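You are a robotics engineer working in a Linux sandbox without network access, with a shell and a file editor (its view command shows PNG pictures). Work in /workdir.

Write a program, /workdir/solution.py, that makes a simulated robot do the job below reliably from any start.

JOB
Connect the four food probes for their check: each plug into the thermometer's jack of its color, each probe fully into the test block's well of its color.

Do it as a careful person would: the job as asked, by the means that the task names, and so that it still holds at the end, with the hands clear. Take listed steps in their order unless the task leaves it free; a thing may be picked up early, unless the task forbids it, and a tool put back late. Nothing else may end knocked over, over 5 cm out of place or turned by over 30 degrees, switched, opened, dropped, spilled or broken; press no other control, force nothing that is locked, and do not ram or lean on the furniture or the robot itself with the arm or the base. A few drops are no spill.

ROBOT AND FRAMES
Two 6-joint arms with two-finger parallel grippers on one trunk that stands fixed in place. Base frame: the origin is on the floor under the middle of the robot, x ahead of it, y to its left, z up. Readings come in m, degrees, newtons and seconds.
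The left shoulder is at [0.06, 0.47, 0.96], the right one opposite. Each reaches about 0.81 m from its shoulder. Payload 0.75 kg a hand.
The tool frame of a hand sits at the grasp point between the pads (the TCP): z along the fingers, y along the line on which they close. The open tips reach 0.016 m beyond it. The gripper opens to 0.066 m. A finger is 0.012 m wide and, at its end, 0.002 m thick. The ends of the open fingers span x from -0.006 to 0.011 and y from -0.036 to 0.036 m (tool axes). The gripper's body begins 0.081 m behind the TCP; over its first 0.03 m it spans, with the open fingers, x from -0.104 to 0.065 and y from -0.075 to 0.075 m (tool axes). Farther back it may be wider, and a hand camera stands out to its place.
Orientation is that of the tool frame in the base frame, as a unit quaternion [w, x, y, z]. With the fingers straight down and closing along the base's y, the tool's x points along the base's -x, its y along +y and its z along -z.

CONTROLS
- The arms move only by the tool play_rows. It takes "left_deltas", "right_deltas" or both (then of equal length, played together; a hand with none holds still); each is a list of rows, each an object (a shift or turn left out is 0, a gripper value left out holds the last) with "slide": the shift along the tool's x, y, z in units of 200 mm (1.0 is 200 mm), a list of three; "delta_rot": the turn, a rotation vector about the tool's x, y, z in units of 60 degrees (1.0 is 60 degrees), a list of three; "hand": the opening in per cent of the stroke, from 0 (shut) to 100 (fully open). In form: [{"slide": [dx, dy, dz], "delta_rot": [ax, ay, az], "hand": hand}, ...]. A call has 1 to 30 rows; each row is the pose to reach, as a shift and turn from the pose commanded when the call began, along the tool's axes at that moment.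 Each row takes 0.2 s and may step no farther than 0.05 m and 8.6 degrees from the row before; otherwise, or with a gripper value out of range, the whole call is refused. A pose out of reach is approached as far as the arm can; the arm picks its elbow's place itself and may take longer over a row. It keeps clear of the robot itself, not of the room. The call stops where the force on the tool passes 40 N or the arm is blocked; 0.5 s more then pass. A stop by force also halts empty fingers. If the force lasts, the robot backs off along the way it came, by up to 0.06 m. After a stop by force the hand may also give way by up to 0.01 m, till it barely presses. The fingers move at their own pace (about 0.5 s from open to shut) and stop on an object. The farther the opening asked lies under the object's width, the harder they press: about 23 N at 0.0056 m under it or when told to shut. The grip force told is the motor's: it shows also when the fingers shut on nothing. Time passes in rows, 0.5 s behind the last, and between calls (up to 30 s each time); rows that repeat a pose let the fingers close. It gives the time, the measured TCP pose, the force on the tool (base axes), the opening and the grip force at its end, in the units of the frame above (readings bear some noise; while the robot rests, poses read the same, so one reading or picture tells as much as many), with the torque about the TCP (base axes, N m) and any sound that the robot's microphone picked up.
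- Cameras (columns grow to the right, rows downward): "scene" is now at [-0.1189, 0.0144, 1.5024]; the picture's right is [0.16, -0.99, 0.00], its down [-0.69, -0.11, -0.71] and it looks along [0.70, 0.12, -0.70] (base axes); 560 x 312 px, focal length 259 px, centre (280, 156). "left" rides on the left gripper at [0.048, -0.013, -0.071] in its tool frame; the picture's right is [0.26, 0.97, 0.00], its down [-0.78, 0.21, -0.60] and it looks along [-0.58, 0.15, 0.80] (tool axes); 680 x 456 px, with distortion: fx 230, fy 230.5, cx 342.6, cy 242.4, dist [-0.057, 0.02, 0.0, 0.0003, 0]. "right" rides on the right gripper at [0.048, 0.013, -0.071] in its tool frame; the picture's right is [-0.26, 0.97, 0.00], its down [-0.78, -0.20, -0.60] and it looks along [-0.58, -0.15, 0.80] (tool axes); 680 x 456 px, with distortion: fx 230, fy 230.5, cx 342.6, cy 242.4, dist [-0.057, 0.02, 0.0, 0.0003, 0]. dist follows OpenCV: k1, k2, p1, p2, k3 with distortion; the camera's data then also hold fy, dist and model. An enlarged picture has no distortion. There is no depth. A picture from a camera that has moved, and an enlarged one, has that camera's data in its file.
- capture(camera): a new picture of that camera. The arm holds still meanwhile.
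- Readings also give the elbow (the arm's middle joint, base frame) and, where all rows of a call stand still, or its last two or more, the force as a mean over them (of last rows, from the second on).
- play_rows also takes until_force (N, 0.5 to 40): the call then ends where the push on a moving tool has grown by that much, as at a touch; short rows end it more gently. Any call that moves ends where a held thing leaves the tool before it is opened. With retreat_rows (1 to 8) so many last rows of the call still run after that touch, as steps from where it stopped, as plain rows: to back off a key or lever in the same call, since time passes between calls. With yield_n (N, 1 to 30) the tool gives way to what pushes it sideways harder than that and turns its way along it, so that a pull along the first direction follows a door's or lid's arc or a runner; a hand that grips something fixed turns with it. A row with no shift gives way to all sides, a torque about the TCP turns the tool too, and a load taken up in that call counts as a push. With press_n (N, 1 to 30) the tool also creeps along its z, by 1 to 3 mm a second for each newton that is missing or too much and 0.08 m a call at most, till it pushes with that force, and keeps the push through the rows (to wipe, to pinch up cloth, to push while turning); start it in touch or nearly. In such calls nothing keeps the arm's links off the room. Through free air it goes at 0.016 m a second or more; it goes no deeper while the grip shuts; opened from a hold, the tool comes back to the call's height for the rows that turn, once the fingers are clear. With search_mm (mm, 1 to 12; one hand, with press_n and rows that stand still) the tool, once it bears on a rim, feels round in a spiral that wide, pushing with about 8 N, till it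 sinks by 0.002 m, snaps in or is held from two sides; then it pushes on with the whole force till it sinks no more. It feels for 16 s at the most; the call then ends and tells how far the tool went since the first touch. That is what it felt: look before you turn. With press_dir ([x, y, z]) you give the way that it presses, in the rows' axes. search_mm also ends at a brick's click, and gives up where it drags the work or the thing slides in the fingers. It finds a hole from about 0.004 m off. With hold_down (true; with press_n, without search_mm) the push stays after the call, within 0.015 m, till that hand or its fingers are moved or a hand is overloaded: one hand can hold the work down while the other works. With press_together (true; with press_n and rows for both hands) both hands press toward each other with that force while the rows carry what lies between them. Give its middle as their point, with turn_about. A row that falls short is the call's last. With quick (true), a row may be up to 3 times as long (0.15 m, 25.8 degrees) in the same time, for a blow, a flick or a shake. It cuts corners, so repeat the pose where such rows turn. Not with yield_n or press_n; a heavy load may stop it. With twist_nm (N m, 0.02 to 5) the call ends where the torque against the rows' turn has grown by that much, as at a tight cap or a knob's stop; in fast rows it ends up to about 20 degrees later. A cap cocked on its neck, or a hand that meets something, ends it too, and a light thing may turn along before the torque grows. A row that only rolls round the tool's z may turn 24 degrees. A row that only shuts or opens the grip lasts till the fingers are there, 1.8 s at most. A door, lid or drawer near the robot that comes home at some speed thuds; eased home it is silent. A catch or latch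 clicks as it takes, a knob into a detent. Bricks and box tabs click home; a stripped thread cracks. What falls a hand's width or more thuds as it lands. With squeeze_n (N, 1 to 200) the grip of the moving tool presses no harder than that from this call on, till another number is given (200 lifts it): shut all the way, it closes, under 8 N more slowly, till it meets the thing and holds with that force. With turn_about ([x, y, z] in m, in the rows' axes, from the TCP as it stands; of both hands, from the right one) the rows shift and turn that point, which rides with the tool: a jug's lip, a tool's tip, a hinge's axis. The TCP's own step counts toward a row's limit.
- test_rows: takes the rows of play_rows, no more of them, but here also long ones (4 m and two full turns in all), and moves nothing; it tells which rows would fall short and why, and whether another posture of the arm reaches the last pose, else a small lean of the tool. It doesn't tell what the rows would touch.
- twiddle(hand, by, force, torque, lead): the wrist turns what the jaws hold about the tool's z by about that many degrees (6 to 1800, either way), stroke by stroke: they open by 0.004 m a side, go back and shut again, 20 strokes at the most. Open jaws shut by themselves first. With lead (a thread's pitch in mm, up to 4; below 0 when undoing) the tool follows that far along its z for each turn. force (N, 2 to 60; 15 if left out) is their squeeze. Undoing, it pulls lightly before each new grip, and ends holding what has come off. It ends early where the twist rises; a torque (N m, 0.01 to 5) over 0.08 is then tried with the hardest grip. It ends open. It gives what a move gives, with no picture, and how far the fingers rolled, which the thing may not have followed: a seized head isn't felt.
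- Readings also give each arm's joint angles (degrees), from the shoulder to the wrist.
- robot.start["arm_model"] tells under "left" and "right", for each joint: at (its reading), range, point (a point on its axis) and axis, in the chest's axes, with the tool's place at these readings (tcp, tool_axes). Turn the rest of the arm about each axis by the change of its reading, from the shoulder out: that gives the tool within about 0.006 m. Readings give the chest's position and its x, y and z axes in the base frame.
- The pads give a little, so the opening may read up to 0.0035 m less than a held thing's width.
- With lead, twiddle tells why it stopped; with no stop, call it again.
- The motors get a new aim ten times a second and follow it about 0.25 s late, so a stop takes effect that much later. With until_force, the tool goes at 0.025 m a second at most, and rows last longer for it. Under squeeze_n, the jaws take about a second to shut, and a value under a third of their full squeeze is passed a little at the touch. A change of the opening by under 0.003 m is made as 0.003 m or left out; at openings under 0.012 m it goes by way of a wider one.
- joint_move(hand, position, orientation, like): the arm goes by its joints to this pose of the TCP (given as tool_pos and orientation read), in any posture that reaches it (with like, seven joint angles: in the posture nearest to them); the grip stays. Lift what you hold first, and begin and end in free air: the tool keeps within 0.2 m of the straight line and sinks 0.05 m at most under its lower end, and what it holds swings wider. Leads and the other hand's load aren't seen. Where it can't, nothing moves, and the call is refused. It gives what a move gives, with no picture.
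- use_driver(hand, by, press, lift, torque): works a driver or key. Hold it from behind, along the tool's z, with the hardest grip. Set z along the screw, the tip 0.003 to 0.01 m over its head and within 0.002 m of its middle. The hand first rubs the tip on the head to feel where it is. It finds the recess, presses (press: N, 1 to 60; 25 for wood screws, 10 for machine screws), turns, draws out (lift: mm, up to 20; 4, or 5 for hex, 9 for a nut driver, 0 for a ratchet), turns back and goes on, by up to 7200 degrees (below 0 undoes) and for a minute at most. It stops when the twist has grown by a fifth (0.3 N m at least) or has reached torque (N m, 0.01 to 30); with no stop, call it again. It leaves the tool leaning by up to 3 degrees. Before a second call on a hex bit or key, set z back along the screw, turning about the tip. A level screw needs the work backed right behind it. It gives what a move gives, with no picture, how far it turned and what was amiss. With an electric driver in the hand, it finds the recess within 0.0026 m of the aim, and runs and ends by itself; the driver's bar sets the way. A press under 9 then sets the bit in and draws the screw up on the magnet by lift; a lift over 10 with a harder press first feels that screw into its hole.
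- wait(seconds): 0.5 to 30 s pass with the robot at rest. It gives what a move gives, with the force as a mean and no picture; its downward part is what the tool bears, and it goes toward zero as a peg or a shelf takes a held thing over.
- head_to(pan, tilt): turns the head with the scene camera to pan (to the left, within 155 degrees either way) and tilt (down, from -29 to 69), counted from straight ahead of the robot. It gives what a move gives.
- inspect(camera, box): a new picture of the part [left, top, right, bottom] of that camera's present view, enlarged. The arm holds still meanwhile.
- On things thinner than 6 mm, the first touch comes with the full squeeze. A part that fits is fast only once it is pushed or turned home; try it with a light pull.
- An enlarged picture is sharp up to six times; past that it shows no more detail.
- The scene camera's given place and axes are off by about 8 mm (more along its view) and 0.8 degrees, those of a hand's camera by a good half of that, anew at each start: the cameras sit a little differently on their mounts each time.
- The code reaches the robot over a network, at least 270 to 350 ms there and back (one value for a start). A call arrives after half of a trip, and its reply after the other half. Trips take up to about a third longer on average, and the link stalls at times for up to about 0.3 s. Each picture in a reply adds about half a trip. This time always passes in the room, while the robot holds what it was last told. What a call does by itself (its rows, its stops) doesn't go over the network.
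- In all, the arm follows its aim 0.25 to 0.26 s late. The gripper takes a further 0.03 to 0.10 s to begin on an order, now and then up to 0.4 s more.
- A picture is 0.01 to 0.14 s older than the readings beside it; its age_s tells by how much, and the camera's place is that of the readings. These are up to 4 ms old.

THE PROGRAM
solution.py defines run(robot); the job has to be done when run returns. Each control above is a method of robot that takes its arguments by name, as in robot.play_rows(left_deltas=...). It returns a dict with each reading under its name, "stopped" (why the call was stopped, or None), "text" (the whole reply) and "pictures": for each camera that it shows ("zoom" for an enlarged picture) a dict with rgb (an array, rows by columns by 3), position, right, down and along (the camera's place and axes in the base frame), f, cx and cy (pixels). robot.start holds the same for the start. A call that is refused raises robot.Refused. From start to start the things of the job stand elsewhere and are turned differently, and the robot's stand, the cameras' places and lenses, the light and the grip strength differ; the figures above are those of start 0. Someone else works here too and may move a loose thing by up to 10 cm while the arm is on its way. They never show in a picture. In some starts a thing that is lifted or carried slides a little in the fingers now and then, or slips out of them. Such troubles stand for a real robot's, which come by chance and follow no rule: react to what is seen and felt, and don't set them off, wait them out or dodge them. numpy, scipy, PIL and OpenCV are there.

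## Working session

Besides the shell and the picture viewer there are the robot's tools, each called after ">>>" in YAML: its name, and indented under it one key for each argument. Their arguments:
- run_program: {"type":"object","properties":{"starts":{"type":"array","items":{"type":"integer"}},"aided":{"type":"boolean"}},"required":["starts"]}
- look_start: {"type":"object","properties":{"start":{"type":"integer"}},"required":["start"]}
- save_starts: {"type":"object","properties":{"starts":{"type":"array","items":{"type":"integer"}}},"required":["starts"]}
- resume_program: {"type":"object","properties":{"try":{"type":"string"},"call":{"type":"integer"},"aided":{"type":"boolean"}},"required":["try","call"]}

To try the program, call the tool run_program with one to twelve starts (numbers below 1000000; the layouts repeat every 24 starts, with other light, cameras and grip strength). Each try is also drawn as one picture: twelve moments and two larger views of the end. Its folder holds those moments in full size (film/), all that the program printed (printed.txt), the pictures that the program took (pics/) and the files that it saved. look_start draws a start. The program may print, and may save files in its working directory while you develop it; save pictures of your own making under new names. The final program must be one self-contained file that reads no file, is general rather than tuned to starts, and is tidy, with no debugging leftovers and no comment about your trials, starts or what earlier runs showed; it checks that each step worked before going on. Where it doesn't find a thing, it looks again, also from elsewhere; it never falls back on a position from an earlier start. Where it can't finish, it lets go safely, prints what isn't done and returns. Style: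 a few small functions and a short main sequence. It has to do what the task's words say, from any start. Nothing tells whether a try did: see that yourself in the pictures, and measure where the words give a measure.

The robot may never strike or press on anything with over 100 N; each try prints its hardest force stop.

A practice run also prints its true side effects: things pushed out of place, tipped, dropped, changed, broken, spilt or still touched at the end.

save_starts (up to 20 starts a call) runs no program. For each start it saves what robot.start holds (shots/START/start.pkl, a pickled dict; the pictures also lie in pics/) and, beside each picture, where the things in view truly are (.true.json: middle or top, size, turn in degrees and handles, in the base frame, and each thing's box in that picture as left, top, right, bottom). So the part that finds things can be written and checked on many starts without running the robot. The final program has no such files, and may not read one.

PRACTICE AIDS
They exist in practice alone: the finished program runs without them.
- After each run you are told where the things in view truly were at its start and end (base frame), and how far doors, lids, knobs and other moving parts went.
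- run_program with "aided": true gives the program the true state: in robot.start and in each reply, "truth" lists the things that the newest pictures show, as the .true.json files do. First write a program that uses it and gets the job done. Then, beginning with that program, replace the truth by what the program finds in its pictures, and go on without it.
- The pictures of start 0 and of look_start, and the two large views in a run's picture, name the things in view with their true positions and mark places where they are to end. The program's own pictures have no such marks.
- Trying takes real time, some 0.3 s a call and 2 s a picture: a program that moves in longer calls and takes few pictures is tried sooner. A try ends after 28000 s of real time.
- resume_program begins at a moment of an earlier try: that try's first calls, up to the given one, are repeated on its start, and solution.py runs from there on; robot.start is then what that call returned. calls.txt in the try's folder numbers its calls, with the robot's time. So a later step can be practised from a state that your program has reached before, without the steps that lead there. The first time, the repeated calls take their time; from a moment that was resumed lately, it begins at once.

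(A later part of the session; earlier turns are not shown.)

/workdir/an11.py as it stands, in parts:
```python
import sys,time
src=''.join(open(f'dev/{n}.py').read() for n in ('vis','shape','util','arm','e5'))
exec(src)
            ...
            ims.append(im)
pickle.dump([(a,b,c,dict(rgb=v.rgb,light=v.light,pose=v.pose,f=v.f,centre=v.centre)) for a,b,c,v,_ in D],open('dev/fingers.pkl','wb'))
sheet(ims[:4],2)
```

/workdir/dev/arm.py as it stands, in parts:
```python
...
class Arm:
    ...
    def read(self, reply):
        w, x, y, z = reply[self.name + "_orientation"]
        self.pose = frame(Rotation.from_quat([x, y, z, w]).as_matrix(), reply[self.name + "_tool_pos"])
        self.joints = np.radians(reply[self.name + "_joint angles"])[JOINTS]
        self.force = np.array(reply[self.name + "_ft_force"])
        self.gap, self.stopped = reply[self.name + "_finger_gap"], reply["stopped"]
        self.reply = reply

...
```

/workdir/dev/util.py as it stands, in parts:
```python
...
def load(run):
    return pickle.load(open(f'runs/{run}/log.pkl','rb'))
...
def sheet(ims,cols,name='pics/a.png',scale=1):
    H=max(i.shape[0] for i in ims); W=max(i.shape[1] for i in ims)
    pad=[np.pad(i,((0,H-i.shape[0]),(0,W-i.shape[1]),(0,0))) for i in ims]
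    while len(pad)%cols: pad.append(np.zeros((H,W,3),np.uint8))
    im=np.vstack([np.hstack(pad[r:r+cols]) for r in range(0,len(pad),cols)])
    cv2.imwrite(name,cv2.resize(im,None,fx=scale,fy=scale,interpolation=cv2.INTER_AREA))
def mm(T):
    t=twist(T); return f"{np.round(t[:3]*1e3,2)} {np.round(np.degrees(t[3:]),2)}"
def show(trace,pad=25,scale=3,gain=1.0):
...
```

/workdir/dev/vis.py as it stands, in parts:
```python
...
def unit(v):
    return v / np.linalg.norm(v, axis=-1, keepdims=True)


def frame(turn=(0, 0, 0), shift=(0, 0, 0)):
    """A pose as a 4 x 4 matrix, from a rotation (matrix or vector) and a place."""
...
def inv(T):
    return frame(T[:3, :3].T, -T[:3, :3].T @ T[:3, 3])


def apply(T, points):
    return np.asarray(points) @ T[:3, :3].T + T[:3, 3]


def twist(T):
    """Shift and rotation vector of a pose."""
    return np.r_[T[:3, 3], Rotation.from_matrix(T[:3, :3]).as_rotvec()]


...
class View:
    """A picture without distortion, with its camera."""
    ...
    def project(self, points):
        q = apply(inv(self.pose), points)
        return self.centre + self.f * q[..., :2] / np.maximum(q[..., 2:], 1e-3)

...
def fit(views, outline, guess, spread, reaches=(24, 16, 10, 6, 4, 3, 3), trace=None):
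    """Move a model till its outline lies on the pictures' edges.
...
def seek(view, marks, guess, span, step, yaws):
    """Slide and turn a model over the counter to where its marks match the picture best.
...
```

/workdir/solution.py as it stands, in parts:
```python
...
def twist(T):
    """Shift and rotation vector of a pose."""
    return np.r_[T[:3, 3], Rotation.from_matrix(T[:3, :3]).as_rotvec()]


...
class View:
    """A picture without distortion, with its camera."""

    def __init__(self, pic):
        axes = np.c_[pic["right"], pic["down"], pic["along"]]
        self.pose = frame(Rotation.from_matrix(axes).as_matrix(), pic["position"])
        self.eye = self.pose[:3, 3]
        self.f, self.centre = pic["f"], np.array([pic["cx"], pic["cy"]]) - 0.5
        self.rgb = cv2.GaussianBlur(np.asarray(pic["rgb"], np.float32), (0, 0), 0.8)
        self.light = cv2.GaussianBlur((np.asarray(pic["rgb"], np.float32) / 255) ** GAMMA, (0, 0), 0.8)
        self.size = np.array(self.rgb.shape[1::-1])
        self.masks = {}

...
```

View /workdir/pics/a.png

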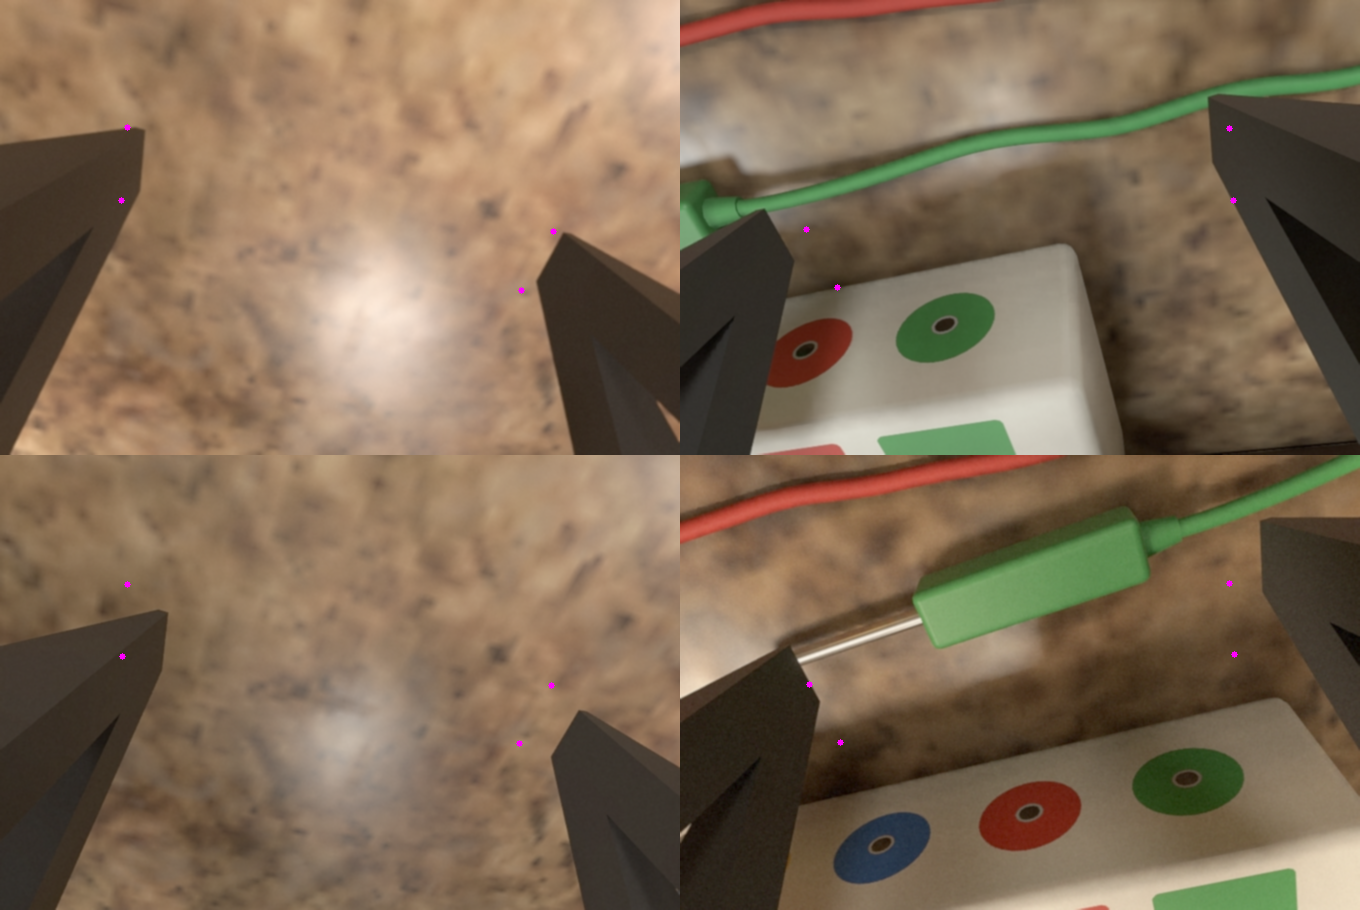

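```bash
cd /workdir; cat > an12.py <<'EOF'
import sys,time
src=''.join(open(f'dev/{n}.py').read() for n in ('vis','shape','util','arm','e5'))
exec(src)
from scipy.optimize import least_squares
D=[]
for run,h,gap,d in pickle.load(open('dev/fingers.pkl','rb')):
    v=View.__new__(View); v.__dict__.update(d); v.eye=v.pose[:3,3]; v.size=np.array(v.rgb.shape[1::-1]); v.masks={}; D.append((run,h,gap,v))
def chain(gap,s,par):
    w,de,t,a,b=par; y=gap/2+de; L=.015
    return np.array([[w+a*L,y+t+b*L,.016-L],[w,y+t,.016],[w,y,.016],[-w,y,.016],[-w-a*L,y,.016-L]])*[1,s,1]
def outl(gap,par):
    def outline(eye):
        P,O=[],[]
        for s in(-1,1):
            c=chain(gap,s,par); mid=c.mean(0)
            for a,b,n in zip(c,c[1:],(30,3,20,30)):
                p=a+np.linspace(.1,.9,n)[:,None]*(b-a); o=unit(np.cross(b-a,p-eye)); P.append(p); O.append(o*np.sign(np.sum(o*(p-mid),1))[:,None])
        return [('finger',np.vstack(P),np.vstack(O))]
    return outline
par=np.array([.0052,0,.0015,.38,.3]); poses={}
for it in range(4):
    obs=[];ims=[]
    for run,h,gap,v in D:
        if gap<.03: continue
        k=(run,h)
        if k not in poses:
            _,p,o=outl(gap,par)(v.eye)[0]
            poses[k],sc=seek(v,[('finger',p-o*.001,1),('finger',p+o*.001,-1)],np.eye(4),.014,.0007,[0]); print('seek',sc,mm(poses[k]))
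        tr=[]; P,sh=fit([v],outl(gap,par),poses[k],[.005]*3+[.008]*3,reaches=(16,10,6,4,3,3) if it==0 else (6,4,3,3),trace=tr)
        if gap>.06: poses[k]=P
        _,_,px,n,g,c=tr[0]; obs.append((k,gap,v,px+n*g[:,None],n,c)); ims.append(show(tr,scale=1,gain=.7))
        if it==3: print(k,gap,mm(P),round(sh['finger'],2))
    keys=list(poses)
    def res(x):
        r=[]
        for k,gap,v,e,n,c in obs:
            i=5+6*keys.index(k); P=frame(x[i+3:i+6],x[i:i+3]); _,p,o=outl(gap,x[:5])(apply(inv(P),v.eye))[0]
            r.append(np.sum((v.project(apply(P,p))-e)*n,1)*c)
        r.append(x[5:].reshape(-1,6)[:,3:].ravel()/.008)
        return np.concatenate(r)
    s=least_squares(res,np.r_[par,np.concatenate([twist(poses[k]) for k in keys])],loss='soft_l1',f_scale=.7,x_scale=.001); par=s.x[:5]
    for i,k in enumerate(keys): poses[k]=frame(s.x[8+6*i:11+6*i],s.x[5+6*i:8+6*i])
    print(np.round(par,5),np.median(np.abs(s.fun)))
for k in poses: print(k,mm(poses[k]))
sheet(ims[::2],2)
EOF
rm -f pics/a.png; python an12.py
```

```text
seek 0.5917508 [0.7 2.1 0. ] [0. 0. 0.]
seek 0.42387518 [ 5.6 -2.1  0. ] [0. 0. 0.]
seek 0.40766332 [-1.4  6.3  0. ] [0. 0. 0.]
seek 0.3058476 [ 7. -0.  0.] [0. 0. 0.]
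[ 0.0049 -0.0001  0.0018  0.2575  0.394 ] 0.18060564589385247
[0.005  0.0001 0.0014 0.2097 0.4129] 0.25649576214465153
[0.005  0.0001 0.0014 0.2022 0.368 ] 0.30788286104639984
('007_start21', 'left') 0.066 [0.92 1.96 1.87] [-0.57 -1.48 -0.19] 0.98
('007_start21', 'left') 0.04 [0.9  2.17 2.04] [-0.54 -1.58 -0.07] 0.88
('007_start21', 'right') 0.066 [ 7.64 -2.77 -1.76] [ 1.28 -1.65  0.22] 0.89
('007_start21', 'right') 0.04 [ 7.59 -3.06 -1.56] [ 1.19 -1.57  0.19] 0.8
('007_start1', 'left') 0.066 [-1.63  5.9   0.08] [-0.45 -1.34  0.05] 0.92
('007_start1', 'left') 0.04 [-1.66  6.1   0.32] [-0.52 -1.47  0.19] 0.87
('007_start1', 'right') 0.066 [10.01  3.61 -1.36] [ 4.42 -1.53  0.74] 0.64
('007_start1', 'right') 0.04 [10.85  4.43 -4.11] [ 4.1  -1.39  1.11] 0.89
[0.005  0.0002 0.0013 0.2099 0.3448] 0.26054374710814554
('007_start21', 'left') [0.85 2.07 2.1 ] [-0.49 -1.63 -0.1 ]
('007_start21', 'right') [ 7.6  -3.   -1.54] [ 0.97 -1.64  0.04]
('007_start1', 'left') [-1.69  5.97  0.33] [-0.49 -1.57  0.1 ]
('007_start1', 'right') [10.72  3.56 -3.88] [ 1.73 -1.   -0.06]
```

View /workdir/pics/a.png

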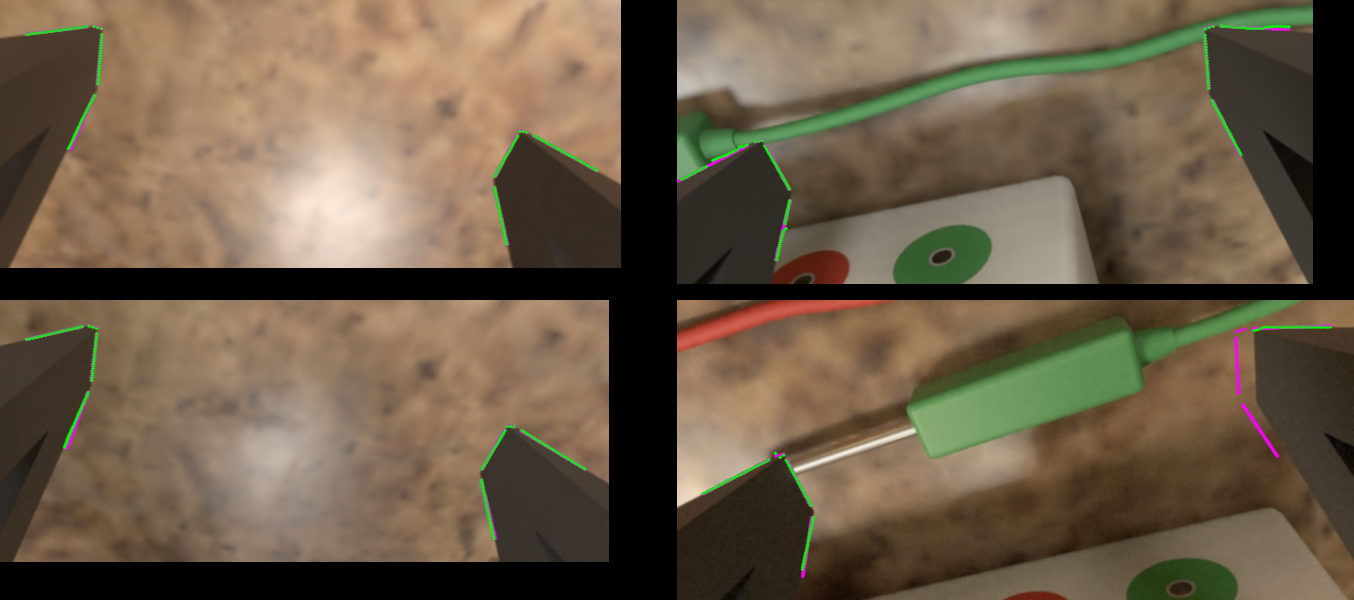

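```bash
cd /workdir; python - <<'EOF'
s=open('an12.py').read()
s=s.replace("w,de,t,a,b=par;","w,de,t,a,b=par;").replace("[[w+a*L,y+t+b*L,.016-L]","[[w+de*L,y+t+b*L,.016-L]").replace("y=gap/2+de;","y=gap/2;").replace("par=np.array([.0052,0,.0015,.38,.3])","par=np.array([.005,.25,.0014,.22,.35])")
s=s.replace("poses[k],sc=seek(v,[('finger',p-o*.001,1),('finger',p+o*.001,-1)],np.eye(4),.014,.0007,[0]);","poses[k],sc=max((seek(v,[('finger',p-o*.0007,1),('finger',p+o*.0007,-1)],frame(shift=unit(Z*.016-v.eye)*d),.018,.0007,[0]) for d in np.arange(-.012,.013,.003)),key=lambda x:x[1]);")
s=s.replace("[.008]*3","[.001]*3").replace("ravel()/.008","ravel()/.0005")
open('an12.py','w').write(s)
EOF
rm -f pics/a.png; time python an12.py
```

```text
seek 0.6803998 [ 0.9  2.3 -0. ] [0. 0. 0.]
seek 0.55215466 [ 7.27 -2.96 -2.59] [0. 0. 0.]
seek 0.55709815 [-1.9  5.8 -0. ] [0. 0. 0.]
seek 0.52299273 [10.84  3.08 -5.17] [0. 0. 0.]
[0.005  0.2234 0.0014 0.181  0.3901] 0.27370121786671714
[0.005  0.218  0.0015 0.1735 0.398 ] 0.26427300557242306
[0.005  0.2186 0.0015 0.1719 0.3966] 0.256222820672931
('007_start21', 'left') 0.066 [0.72 2.16 1.45] [-0.04 -0.    0.06] 0.91
('007_start21', 'left') 0.04 [0.75 2.22 1.44] [-0.05 -0.01  0.07] 0.87
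('007_start21', 'right') 0.066 [ 7.45 -3.11 -2.25] [ 0.45 -0.   -0.12] 0.8
('007_start21', 'right') 0.04 [ 7.42 -3.21 -2.13] [ 0.45 -0.   -0.12] 0.78
('007_start1', 'left') 0.066 [-1.8   6.03 -0.36] [-0.04  0.01  0.25] 0.86
('007_start1', 'left') 0.04 [-1.78  6.08 -0.32] [-0.05  0.01  0.26] 0.87
('007_start1', 'right') 0.066 [10.8   3.34 -5.01] [ 0.7  0.  -0.4] 0.89
('007_start1', 'right') 0.04 [10.81  3.32 -4.92] [ 0.71  0.01 -0.42] 0.83
[0.005  0.2186 0.0015 0.1715 0.3966] 0.2616320687550362
('007_start21', 'left') [0.78 2.13 1.33] [-0.04 -0.    0.06]
('007_start21', 'right') [ 7.5  -3.09 -2.29] [ 0.47 -0.   -0.12]
('007_start1', 'left') [-1.74  5.99 -0.47] [-0.03  0.    0.24]
('007_start1', 'right') [10.81  3.34 -4.98] [ 0.71  0.   -0.4 ]
real	0m5.649s
user	0m8.050s
sys	0m0.364s
```

```bash
cd /workdir; mkdir -p src; cat > src/a_vision.py <<'EOF'
"""Connects four food probes: each plug into the thermometer, each probe into the test block.

The head camera finds the boxes and the loose ends of the leads. A hand then takes one end,
measures with its own camera how it holds it, lines it up with its socket and pushes till it snaps.
"""
import copy
import itertools

import cv2
import numpy as np
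from scipy.spatial.transform import Rotation

COLOURS = ("green", "red", "blue", "yellow")
X, Y, Z = np.eye(3)


class Trouble(Exception):
    """A step did not work."""


# Poses, as 4 x 4 matrices


def unit(v):
    return v / np.linalg.norm(v, axis=-1, keepdims=True)


def frame(turn=(0, 0, 0), shift=(0, 0, 0)):
    """A pose from a rotation (matrix or vector) and a place."""
    pose, turn = np.eye(4), np.asarray(turn, float)
    pose[:3, :3] = turn if turn.ndim == 2 else Rotation.from_rotvec(turn).as_matrix()
    pose[:3, 3] = shift
    return pose


def inv(pose):
    return frame(pose[:3, :3].T, -pose[:3, :3].T @ pose[:3, 3])


def apply(pose, points):
    return np.asarray(points) @ pose[:3, :3].T + pose[:3, 3]


def twist(pose):
    """Shift and rotation vector of a pose."""
    return np.r_[pose[:3, 3], Rotation.from_matrix(pose[:3, :3]).as_rotvec()]


def moved(pose, shift):
    return frame(shift=shift) @ pose


def turned(pose, turn, pivot=None):
    pivot = pose[:3, 3] if pivot is None else pivot
    return frame(turn, pivot) @ moved(pose, -pivot)


def heading(pose):
    return np.arctan2(pose[1, 0], pose[0, 0])


def levelled(pose):
    return frame(Z * heading(pose), pose[:3, 3])


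def grid(*axes):
    return np.array(list(itertools.product(*axes)), float)


# Pictures


def ramp(v, low, high):
    return np.clip((v - low) / (high - low), 0, 1)


class View:
    """A picture without distortion, with its camera."""

    def __init__(self, pic):
        axes = np.c_[pic["right"], pic["down"], pic["along"]]
        self.pose = frame(Rotation.from_matrix(axes).as_matrix(), pic["position"])
        self.f, self.centre = pic["f"], np.array([pic["cx"], pic["cy"]]) - 0.5
        rgb = np.asarray(pic["rgb"], np.float32)
        self.rgb = cv2.GaussianBlur(rgb, (0, 0), 0.8)
        self.light = cv2.GaussianBlur((rgb / 255) ** 1.6, (0, 0), 0.8)
        self.size = np.array(rgb.shape[1::-1])
        self.clear = np.ones(rgb.shape[:2], np.float32)
        self.masks = {}

    @property
    def eye(self):
        return self.pose[:3, 3]

    def project(self, points):
        q = apply(inv(self.pose), points)
        return self.centre + self.f * q[..., :2] / np.maximum(q[..., 2:], 1e-3)

    def at_height(self, pixels, height):
        """Where the rays of these pixels meet a level plane."""
        flat = (np.asarray(pixels) - self.centre) / self.f
        rays = np.concatenate([flat, np.ones_like(flat[..., :1])], -1) @ self.pose[:3, :3].T
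        return self.eye + rays * (height - self.eye[2]) / rays[..., 2:]

    def without(self, solids):
        """The same view, blind where these convex solids stand in it."""
        view = copy.copy(self)
        view.clear = self.clear.copy()
        for corners in solids:
            hull = cv2.convexHull(self.project(corners).clip(-3e4, 3e4).round().astype(np.int32))
            cv2.fillConvexPoly(view.clear, hull, 0)
        return view

    def mask(self, what):
        """How much each pixel looks like one of the colours, any of them, or a dark thing, from 0 to 1."""
        if what not in self.masks:
            r, g, b = np.moveaxis(self.rgb, -1, 0)
            top = self.rgb.max(-1) + 12
            self.masks[what] = {
                "red": lambda: ramp((r - g - 1.5 * np.abs(g - b)) / top, 0.15, 0.35),
                "yellow": lambda: ramp((np.minimum(r, g) - b - 2 * np.maximum(g - r, 0)) / top, 0.32, 0.48),
                "green": lambda: ramp((g - np.maximum(r, b)) / top, 0.05, 0.2),
                "blue": lambda: ramp((b - 0.5 * (r + g)) / top, 0.1, 0.28),
                "any": lambda: np.max([self.mask(colour) for colour in COLOURS], 0),
                "dark": lambda: 1 - ramp(np.log(top), np.log(40), np.log(160)),
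            }[what]().astype(np.float32)
        return self.masks[what]

    def sample(self, image, pixels):
        """The image's values at a table of pixels; 0 outside it."""
        pixels = np.asarray(pixels, np.float32)
        return cv2.remap(image, pixels[..., 0], pixels[..., 1], cv2.INTER_LINEAR)

    def shows(self, what, points, hidden=0.3):
        """How much of a colour is seen at each of these points."""
        pixels = self.project(np.reshape(points, (-1, np.shape(points)[-2], 3)))
        clear = self.sample(self.clear, pixels)
        return clear * self.sample(self.mask(what), pixels) + (1 - clear) * hidden


def seek(view, marks, guesses, span, step):
    """Slides a model from each guess to where its marks match the picture best.

    marks lists (colour, points, weight). Gives the pose and its score, 1 being a full match.
    """
    line = np.arange(-span, span + step / 2, step)
    shifts, best, top = grid(line, line, [0])[:, None], None, -np.inf
    for guess in guesses:
        score = sum(weight * view.shows(what, apply(guess, points) + shifts).mean(1) for what, points, weight in marks)
        if score.max() > top:
            best, top = moved(guess, shifts[score.argmax(), 0]), score.max()
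    return best, top


def find_edges(view, pixels, normals, what, reach):
    """For each outline point, how far along its normal the colour ends, and how plainly."""
    steps = np.arange(-reach - 4, reach + 5)
    lines = pixels[:, None] + normals[:, None] * steps[:, None]
    rgb, inside, clear = (view.sample(image, lines) for image in (view.light, view.mask(what), view.clear))
    slope = np.linalg.norm(rgb[:, 5:-3] - rgb[:, 3:-5], axis=-1) / (rgb.max((1, 2))[:, None] + 0.02)
    drop = np.maximum(inside[:, :-8] + inside[:, 1:-7] - inside[:, 7:-1] - inside[:, 8:], 0) / 2
    drop *= clear[:, :-8] * clear[:, 8:]
    score = slope * drop * np.exp(-0.7 * (steps[4:-4] / reach) ** 2)
    best, row = score.argmax(1).clip(1, 2 * reach - 1), np.arange(len(score))
    a, b, c = (slope[row, best + i] for i in (-1, 0, 1))
    fine = np.clip((c - a) / (2 * np.maximum(2 * b - a - c, 1e-6)), -0.7, 0.7)
    return best - reach + fine, ramp(drop[row, best], 0.05, 0.4) * ramp(b, 0.01, 0.06), clear[:, reach + 4]


def fit_once(view, outline, guess, spread, reaches):
    pose = guess
    for reach in reaches:
        camera, found = inv(pose) @ view.pose, []
        for what, points, outs in outline(camera[:3, 3]):
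            if len(points):
                normals = outs @ camera[:3, :2]
                gain = view.f / ((points - camera[:3, 3]) @ camera[:3, 2]) / np.linalg.norm(normals, axis=1)
                edges = find_edges(view, view.project(apply(pose, points)), unit(normals), what, reach)
                found.append((gain[:, None] * np.c_[outs, np.cross(points, outs)], *edges))
        rows, gaps, plain, in_sight = (np.concatenate(column) for column in zip(*found))
        step, off = np.zeros(6), twist(inv(guess) @ pose)
        for scale in (0.6, 0.4, 0.3, 0.22, 0.22):
            w = plain / (1 + ((gaps - rows @ step) / (scale * reach + 0.2)) ** 2) ** 2 / (1 + 0.3 * reach) ** 2
            step = np.linalg.solve((rows.T * w) @ rows + np.diag(spread ** -2), (rows.T * w) @ gaps - off / spread ** 2)
        pose = pose @ frame(step[3:], step[:3])
    hits = np.sum((plain > 0.3) / (1 + ((gaps - rows @ step) / 1.5) ** 4))
    return pose, hits / max(in_sight.sum(), 60), hits


def fit(view, outline, guesses, shift, turn, reaches=(20, 12, 7, 4, 3, 3)):
    """Moves a model from each guess till its outline lies on the picture's edges.

    outline(eye) lists (colour, points, outward normals) in the model's frame; shift and turn say how
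    unsure the guesses are. Gives the best pose and the share of the outline in sight that was found.
    """
    spread = np.r_[np.ones(3) * shift, np.ones(3) * turn]
    return max((fit_once(view, outline, guess, spread, reaches) for guess in guesses), key=lambda one: one[2])[:2]


def along_sight(view, pose, depths):
    return [moved(pose, unit(pose[:3, 3] - view.eye) * depth) for depth in depths]


def rim_outline(corners, eye, step, closed=True):
    """Points along a chain of corners, with the outward normals as seen from the eye."""
    a, b = (corners, np.roll(corners, -1, 0)) if closed else (corners[:-1], corners[1:])
    counts = np.maximum(np.linalg.norm(b - a, axis=1) // step, 1).astype(int)
    share = np.concatenate([0.07 + 0.86 * (np.arange(n) + 0.5) / n for n in counts])[:, None]
    a, b = np.repeat(a, counts, 0), np.repeat(b, counts, 0)
    points = a + share * (b - a)
    outs = unit(np.cross(b - a, points - eye))
    return points, outs * np.sign(np.sum(outs * (points - corners.mean(0)), 1))[:, None]


def bar_outline(half, radius, eye, step=0.0007):
    """The same for the silhouette of a bar with rounded edges."""
    half, points, outs = np.subtract(half, radius), [], []
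    for signs in grid(*[(-1, 0, 1)] * 3):
        if np.all(signs):
            p = signs * half
            across, a = unit(np.cross(p - eye, X)), np.arange(0, 2 * np.pi, 0.15)[:, None]
            out = np.cos(a) * across + np.sin(a) * np.cross(unit(p - eye), across)
        elif np.count_nonzero(signs) == 2:
            along = 1 - np.abs(signs)
            p = signs * half + np.outer(np.arange(-half @ along, half @ along, step), along)
            out = unit(np.cross(along, p - eye))
            out = out * np.sign(out @ signs)[:, None]
        else:
            continue
        rim = np.all(out * signs >= 0, 1)
        points.append((p + radius * out)[rim])
        outs.append(out[rim])
    return np.vstack(points), np.vstack(outs)


def ring(radius, n):
    a = np.arange(n) * 2 * np.pi / n
    return radius * np.c_[0 * a, np.cos(a), np.sin(a)]
EOF
cat > src/b_things.py <<'EOF'


# The things of the job

COUNTER = 0.91


class End:
    """A plug or probe. Its frame lies in the middle of its body, with x along the pin."""

    SIZES = {"plug": (0.028, 0.013, 0.014), "probe": (0.050, 0.014, 0.045)}
    EDGE, PIN_RADIUS = 0.00175, 0.0017

    def __init__(self, kind, colour):
        self.kind, self.colour, self.name = kind, colour, f"{colour} {kind}"
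        self.length, self.width, self.pin = self.SIZES[kind]
        front, half = self.length / 2, self.width / 2
        self.tip = X * (front + self.pin)
        self.body = grid((-front - 0.008, front + 0.001), *[(-half - 0.001, half + 0.001)] * 2)
        self.needle = grid((front, self.tip[0] + 0.001), *[(-0.002, 0.002)] * 2)
        along = np.linspace(-front + 0.003, front - 0.002, 8)
        self.marks = [(colour, points, weight) for points, weight in (
            (grid(along, (-0.004, 0, 0.004), [half]), 0.8),
            (grid(-front - np.array([0.004, 0.007, 0.011]), [0], [0]), 0.2),
            (grid(along, (-0.014, 0.014), [0]), -0.3),
            (grid((front + 0.007, front + 0.010), (-0.004, 0, 0.004), [half / 2]), -0.3),
            (grid([-front - 0.012], (-0.007, 0.007), [0]), -0.2))]
        self.pose, self.seated, self.failures = None, False, 0

    def outline(self, eye):
        return [(self.colour, *bar_outline(np.array([self.length, self.width, self.width]) / 2, self.EDGE, eye))]

    def held_outline(self, eye):
        """The outline without the side that the nearer finger covers."""
        (colour, points, outs), = self.outline(eye)
        seen = outs[:, 1] * np.sign(eye[1]) < 0.6
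        return [(colour, points[seen], outs[seen])]

    def pin_outline(self, eye):
        """The part of the pin's silhouette that shows beyond the body."""
        end = self.tip - X * self.PIN_RADIUS
        across = unit(np.cross(X, end - eye))
        ahead = unit(np.cross(end - eye, across))
        a = np.linspace(-0.9, 0.9, 21)[:, None]
        cap = np.cos(a) * ahead * np.sign(ahead[0]) + np.sin(a) * across
        axis = end - np.outer(np.arange(0, self.pin - 0.002, 0.0005), X)
        outs = np.vstack([cap, np.repeat([across, -across], len(axis), 0)])
        points = np.vstack([end + 0 * cap, axis, axis]) + self.PIN_RADIUS * outs
        height = points[:, 2] + (eye[2] - points[:, 2]) * (points[:, 0] - self.length / 2) / (points[:, 0] - eye[0])
        seen = height > self.width / 2 + 0.001
        return points[seen], outs[seen]


class Box:
    """The thermometer or the test block. Its frame lies amid the row of sockets, with x into the box."""

    PITCH, DISC, HEIGHT = 0.036, 0.01204, 0.03
    LABEL = np.array([[0.00535, -0.01373], [0.02185, -0.01373], [0.02185, 0.01373], [0.00535, 0.01373]])
    LABEL = np.c_[LABEL, np.full(4, 0.02613)]
    SPOTS = np.vstack([ring(0.008, 8), grid((0.009, 0.018), (-0.01, -0.004, 0.004, 0.01), [0.02613])])
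    PLACES = np.outer(np.array([1.5, 0.5, -0.5, -1.5]) * PITCH, Y)
    GAPS = grid([0], np.arange(-2, 3) * PITCH, (-0.006, 0.006, 0.019))
    CORNERS = grid((-0.002, 0.08), (-0.087, 0.087), (-0.027, 0.028))

    def __init__(self, order, pose):
        self.places, self.pose = dict(zip(order, self.PLACES)), pose
        self.pushed = False

    def socket(self, colour):
        return self.pose @ frame(shift=self.places[colour])

    def marks(self, origin=np.zeros(3)):
        return [(colour, points + at - origin, weight) for colour, at in self.places.items()
                for points, weight in ((self.SPOTS, 0.25), (ring(0.016, 8), -0.1))]

    def outline(self, origin=np.zeros(3)):
        rims = [(colour, shape + at - origin) for colour, at in self.places.items()
                for shape in (ring(self.DISC, 72), self.LABEL)]
        return lambda eye: [(colour, *rim_outline(rim, eye, 0.001)) for colour, rim in rims]


def finger_outline(gap):
    """The silhouette of the open fingertips, in the tool's frame."""
    tip = np.array([[0.0083, 0.0075, 0.001], [0.005, 0.0015, 0.016], [0.005, 0, 0.016],
                    [-0.005, 0, 0.016], [-0.0076, 0, 0.001]]) + Y * gap / 2
    return lambda eye: [("dark", *rim_outline(tip * [1, side, 1], eye, 0.0005, closed=False)) for side in (-1, 1)]


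def finger_solids(gap):
    wedge = np.vstack([grid((-0.006, 0.006), (0, 0.002), [0.0165]), grid((-0.03, 0.03), (0, 0.04), [-0.055])])
    return [(wedge + Y * (gap / 2 - 0.0005)) * [1, side, 1] for side in (-1, 1)]
EOF
cat > src/c_arm.py <<'EOF'


# The arms

DOWN = np.diag([-1.0, 1.0, -1.0])
ARM, HAND = 0.606, 0.2
OPEN = 0.066


def path(start, goal, step):
    """Poses that lead straight from start to goal."""
    shift, turn = goal[:3, 3] - start[:3, 3], twist(goal @ inv(start))[3:]
    n = int(max(1, np.ceil(np.linalg.norm(shift) / step), np.ceil(np.linalg.norm(turn) / np.radians(7.5))))
    return [moved(turned(start, turn * i / n), shift * i / n) for i in range(1, n + 1)]


class Arm:
    """One arm: its readings, the pose it was last told (aim) and its camera."""

    def __init__(self, robot, name):
        self.robot, self.name = robot, name
        self.side = 1 if name == "left" else -1
        self.shoulder = np.array([0.06, 0.47 * self.side, 0.96])
        self.skew = np.eye(4)
        self.read(robot.start)
        self.aim = self.pose
        self.camera = View(robot.start["pictures"][name])
        self.mount = self.given_mount = inv(self.pose) @ self.camera.pose
        self.bias = np.zeros(3)
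        self.holding = None

    def read(self, reply):
        w, x, y, z = reply[self.name + "_orientation"]
        self.pose = frame(Rotation.from_quat([x, y, z, w]).as_matrix(), reply[self.name + "_tool_pos"]) @ self.skew
        self.force = np.array(reply.get(self.name + "_mean force", reply[self.name + "_ft_force"]))
        self.gap = reply[self.name + "_finger_gap"]
        self.heard = str(reply.get("heard", ""))

    def set_skew(self, skew):
        """Takes the tool to be turned by this much from its reading."""
        change = inv(self.skew) @ skew
        self.pose, self.aim, self.skew = self.pose @ change, self.aim @ change, skew

    def posture(self, pose):
        """For a pose of the tool: the way from shoulder to wrist, and the wrist's bend and roll in degrees."""
        pose = pose @ inv(self.skew)
        way = apply(pose, -HAND * Z) - self.shoulder
        length = np.linalg.norm(way)
        slope = np.arcsin(way[2] / length) - np.arccos(min(length / ARM, 1))
        forearm = (np.cos(slope) * unit(way * [1, 1, 0]) + np.sin(slope) * Z) @ pose[:3, :3]
        return way, np.degrees(np.arccos(forearm[2])), np.degrees(np.arctan2(forearm[1], -forearm[0]))

    def spare(self, pose):
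        """How much reach is left at a pose; below 0 where the arm can't take it."""
        way, bend, roll = self.posture(pose)
        return min(ARM - np.linalg.norm(way), (126 - bend) * 0.003, (175 - abs(roll)) * 0.003)

    def drawn_in(self, pose, spare):
        """The pose, shifted toward the shoulder if it leaves less reach than this."""
        way = self.posture(pose)[0]
        flat = np.linalg.norm(way[:2])
        return moved(pose, way * [1, 1, 0] * min(0, np.sqrt((ARM - spare) ** 2 - way[2] ** 2) / flat - 1))

    def play(self, poses, gap=None):
        for first in range(0, len(poses), 30):
            rows, start = [], self.aim @ inv(self.skew)
            for pose in poses[first:first + 30]:
                self.aim = self.drawn_in(pose, 0.002)
                step = twist(inv(start) @ self.aim @ inv(self.skew))
                rows.append({"slide": (step[:3] / 0.2).tolist(), "delta_rot": (np.degrees(step[3:]) / 60).tolist()})
                if gap is not None:
                    rows[-1]["hand"] = float(100 * gap / OPEN)
            reply = self.robot.play_rows(**{self.name + "_deltas": rows})
            self.read(reply)
            if reply["stopped"]:
                self.aim = self.pose
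                raise Trouble(reply["stopped"])

    def go(self, *goals, step=0.035, gap=None):
        legs = zip((self.aim, *goals), goals)
        self.play([pose for start, goal in legs for pose in path(start, goal, step)], gap)

    def travel(self, goal, gap=None):
        """A long move, which turns the wrist the way round that its joint allows."""
        via = []
        if abs(self.posture(self.aim)[2] - self.posture(goal)[2]) > 160:
            middle = (self.aim[:3, 3] + goal[:3, 3]) / 2
            out = middle - self.shoulder
            via = [turned(frame(DOWN, middle), Z * np.arctan2(out[1], out[0]))]
        self.go(*via, self.drawn_in(goal, 0.008), gap=gap)

    def close_in(self, goal, way, gap=None):
        """Comes up to a pose along a fixed way, so that the joints lag as they did the last time."""
        goal = self.aim @ inv(self.pose) @ goal
        back = moved(goal, -0.028 * way)
        self.play(path(self.aim, back, 0.02) + [back] + path(back, goal, 0.006), gap)

    def set_gap(self, gap):
        self.play([self.aim] * 3, gap)

    def park(self):
        self.set_skew(np.eye(4))
        spot = frame(DOWN, [0.25, 0.52 * self.side, 1.15])
        if np.abs(self.aim - spot).max() > 1e-3:
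            self.travel(spot)

    def look(self, points, margin):
        """An enlarged picture of the hand's camera that shows these points."""
        camera = self.camera
        camera.pose = self.pose @ self.mount
        pixels = np.clip(camera.project(points), 0, camera.size)
        half = camera.size / 2 * np.clip(np.max((np.ptp(pixels, axis=0) + 2 * margin) / camera.size), 1 / 6, 1)
        middle = np.clip((pixels.max(0) + pixels.min(0)) / 2, half, camera.size - half)
        box = np.r_[middle - half, middle + half].round().tolist()
        view = View(self.robot.inspect(camera=self.name, box=box)["pictures"]["zoom"])
        self.pose = view.pose @ inv(self.given_mount) @ self.skew
        view.pose = self.pose @ self.mount
        return view

    def fingers(self):
        return [apply(self.pose, solid) for solid in finger_solids(self.gap)]

    def find_fingertips(self):
        """Learns where the camera truly sits, from the open fingertips. Tells whether it saw them."""
        view = self.look(apply(self.pose, grid([0], (-0.035, 0.035), [0.014])), 45)
        view.pose, outline = self.mount, finger_outline(self.gap)
        marks = [("dark", points - side * 0.0007 * outs, side)
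                 for _, points, outs in outline(view.eye) for side in (-1, 1)]
        guesses = [frame(shift=unit(0.016 * Z - view.eye) * depth) for depth in np.arange(-0.012, 0.013, 0.003)]
        pose, share = fit(view, outline, [seek(view, marks, guesses, 0.018, 0.0008)[0]], 0.005, 0.001, (10, 6, 4, 3, 3))
        note("fingers", view, outline, pose, share=share)  # DEV
        if share > 0.6:
            self.mount = inv(pose) @ self.mount
        return share > 0.6
EOF
cat > src/d_survey.py <<'EOF'


# The survey from the head


def take_overview(robot, tilt):
    """Two enlarged pictures of the counter from the head camera, joined side by side."""
    robot.head_to(pan=0, tilt=tilt)
    whole = View(robot.capture(camera="scene")["pictures"]["scene"])
    pixels = whole.project(grid((0.19, 0.64), (-0.58, 0.58), [COUNTER]))
    low, high = pixels.min(0), pixels.max(0)
    size = whole.size * min(np.max((high - low) / whole.size / [2, 1]), 0.5)
    left, top = np.clip((low + high) / 2 - size * [1, 0.5], 0, whole.size - size * [2, 1])
    tiles = [robot.inspect(camera="scene", box=[float(v) for v in (x, top, x + size[0], top + size[1])])
             for x in (left, left + size[0])]
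    tiles = [tile["pictures"]["zoom"] for tile in tiles]
    return View({**tiles[0], "rgb": np.hstack([tile["rgb"] for tile in tiles])})
EOF
cat > src/z_dev.py <<'EOF'


import pickle
np.set_printoptions(precision=4, suppress=True, linewidth=200)
LOG, NOTES = [], []
def mm(T):
    t = twist(T); return f"{np.round(t[:3]*1e3,1)} {np.round(np.degrees(t[3:]),1)}"
def note(tag, view=None, outline=None, pose=None, **data):
    pts = None
    if outline is not None:
        pts = np.vstack([view.project(apply(pose, p)) for _, p, _ in outline((inv(pose) @ view.pose)[:3, 3])]).astype(np.float32)
    NOTES.append(dict(call=len(LOG), tag=tag, pts=pts, pose=pose, clear=None if view is None else np.packbits(view.clear > .5), shape=None if view is None else view.clear.shape, **data))
def say(*a):
    NOTES.append(dict(call=len(LOG), tag='say', text=' '.join(str(x) for x in a)))
class Recorder:
    def __init__(s, robot):
        s.robot, s.start, s.Refused = robot, robot.start, robot.Refused
    def __getattr__(s, name):
        def call(**k):
            r = getattr(s.robot, name)(**k)
            LOG.append((name, k, {**r, 'pictures': {n: {a: b for a, b in p.items() if a != 'rgb'} for n, p in r.get('pictures', {}).items()}}))
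            return r
        return call
_run = run
def run(robot):
    try:
        _run(Recorder(robot))
    finally:
        pickle.dump((LOG, NOTES, {**robot.start, 'pictures': {n: {a: b for a, b in p.items() if a != 'rgb'} for n, p in robot.start['pictures'].items()}}), open('log.pkl', 'wb'))
EOF
cat > dev/e7.py <<'EOF'
def run(robot):
    arms=[Arm(robot,n) for n in ('left','right')]
    for a in arms: a.park()
    take_overview(robot,47)
    for a in arms:
        a.travel(turned(frame(DOWN,[.34,.25*a.side,.985]),Z*a.side*np.pi/2),gap=OPEN); ok=a.find_fingertips(); print(ok,round(NOTES[-1]['share'],2),mm(NOTES[-1]['pose']))
EOF
cat src/[a-d]_*.py dev/e7.py src/z_dev.py > solution.py; python -c "import ast;ast.parse(open('solution.py').read())"
```

```text
(no output)
```

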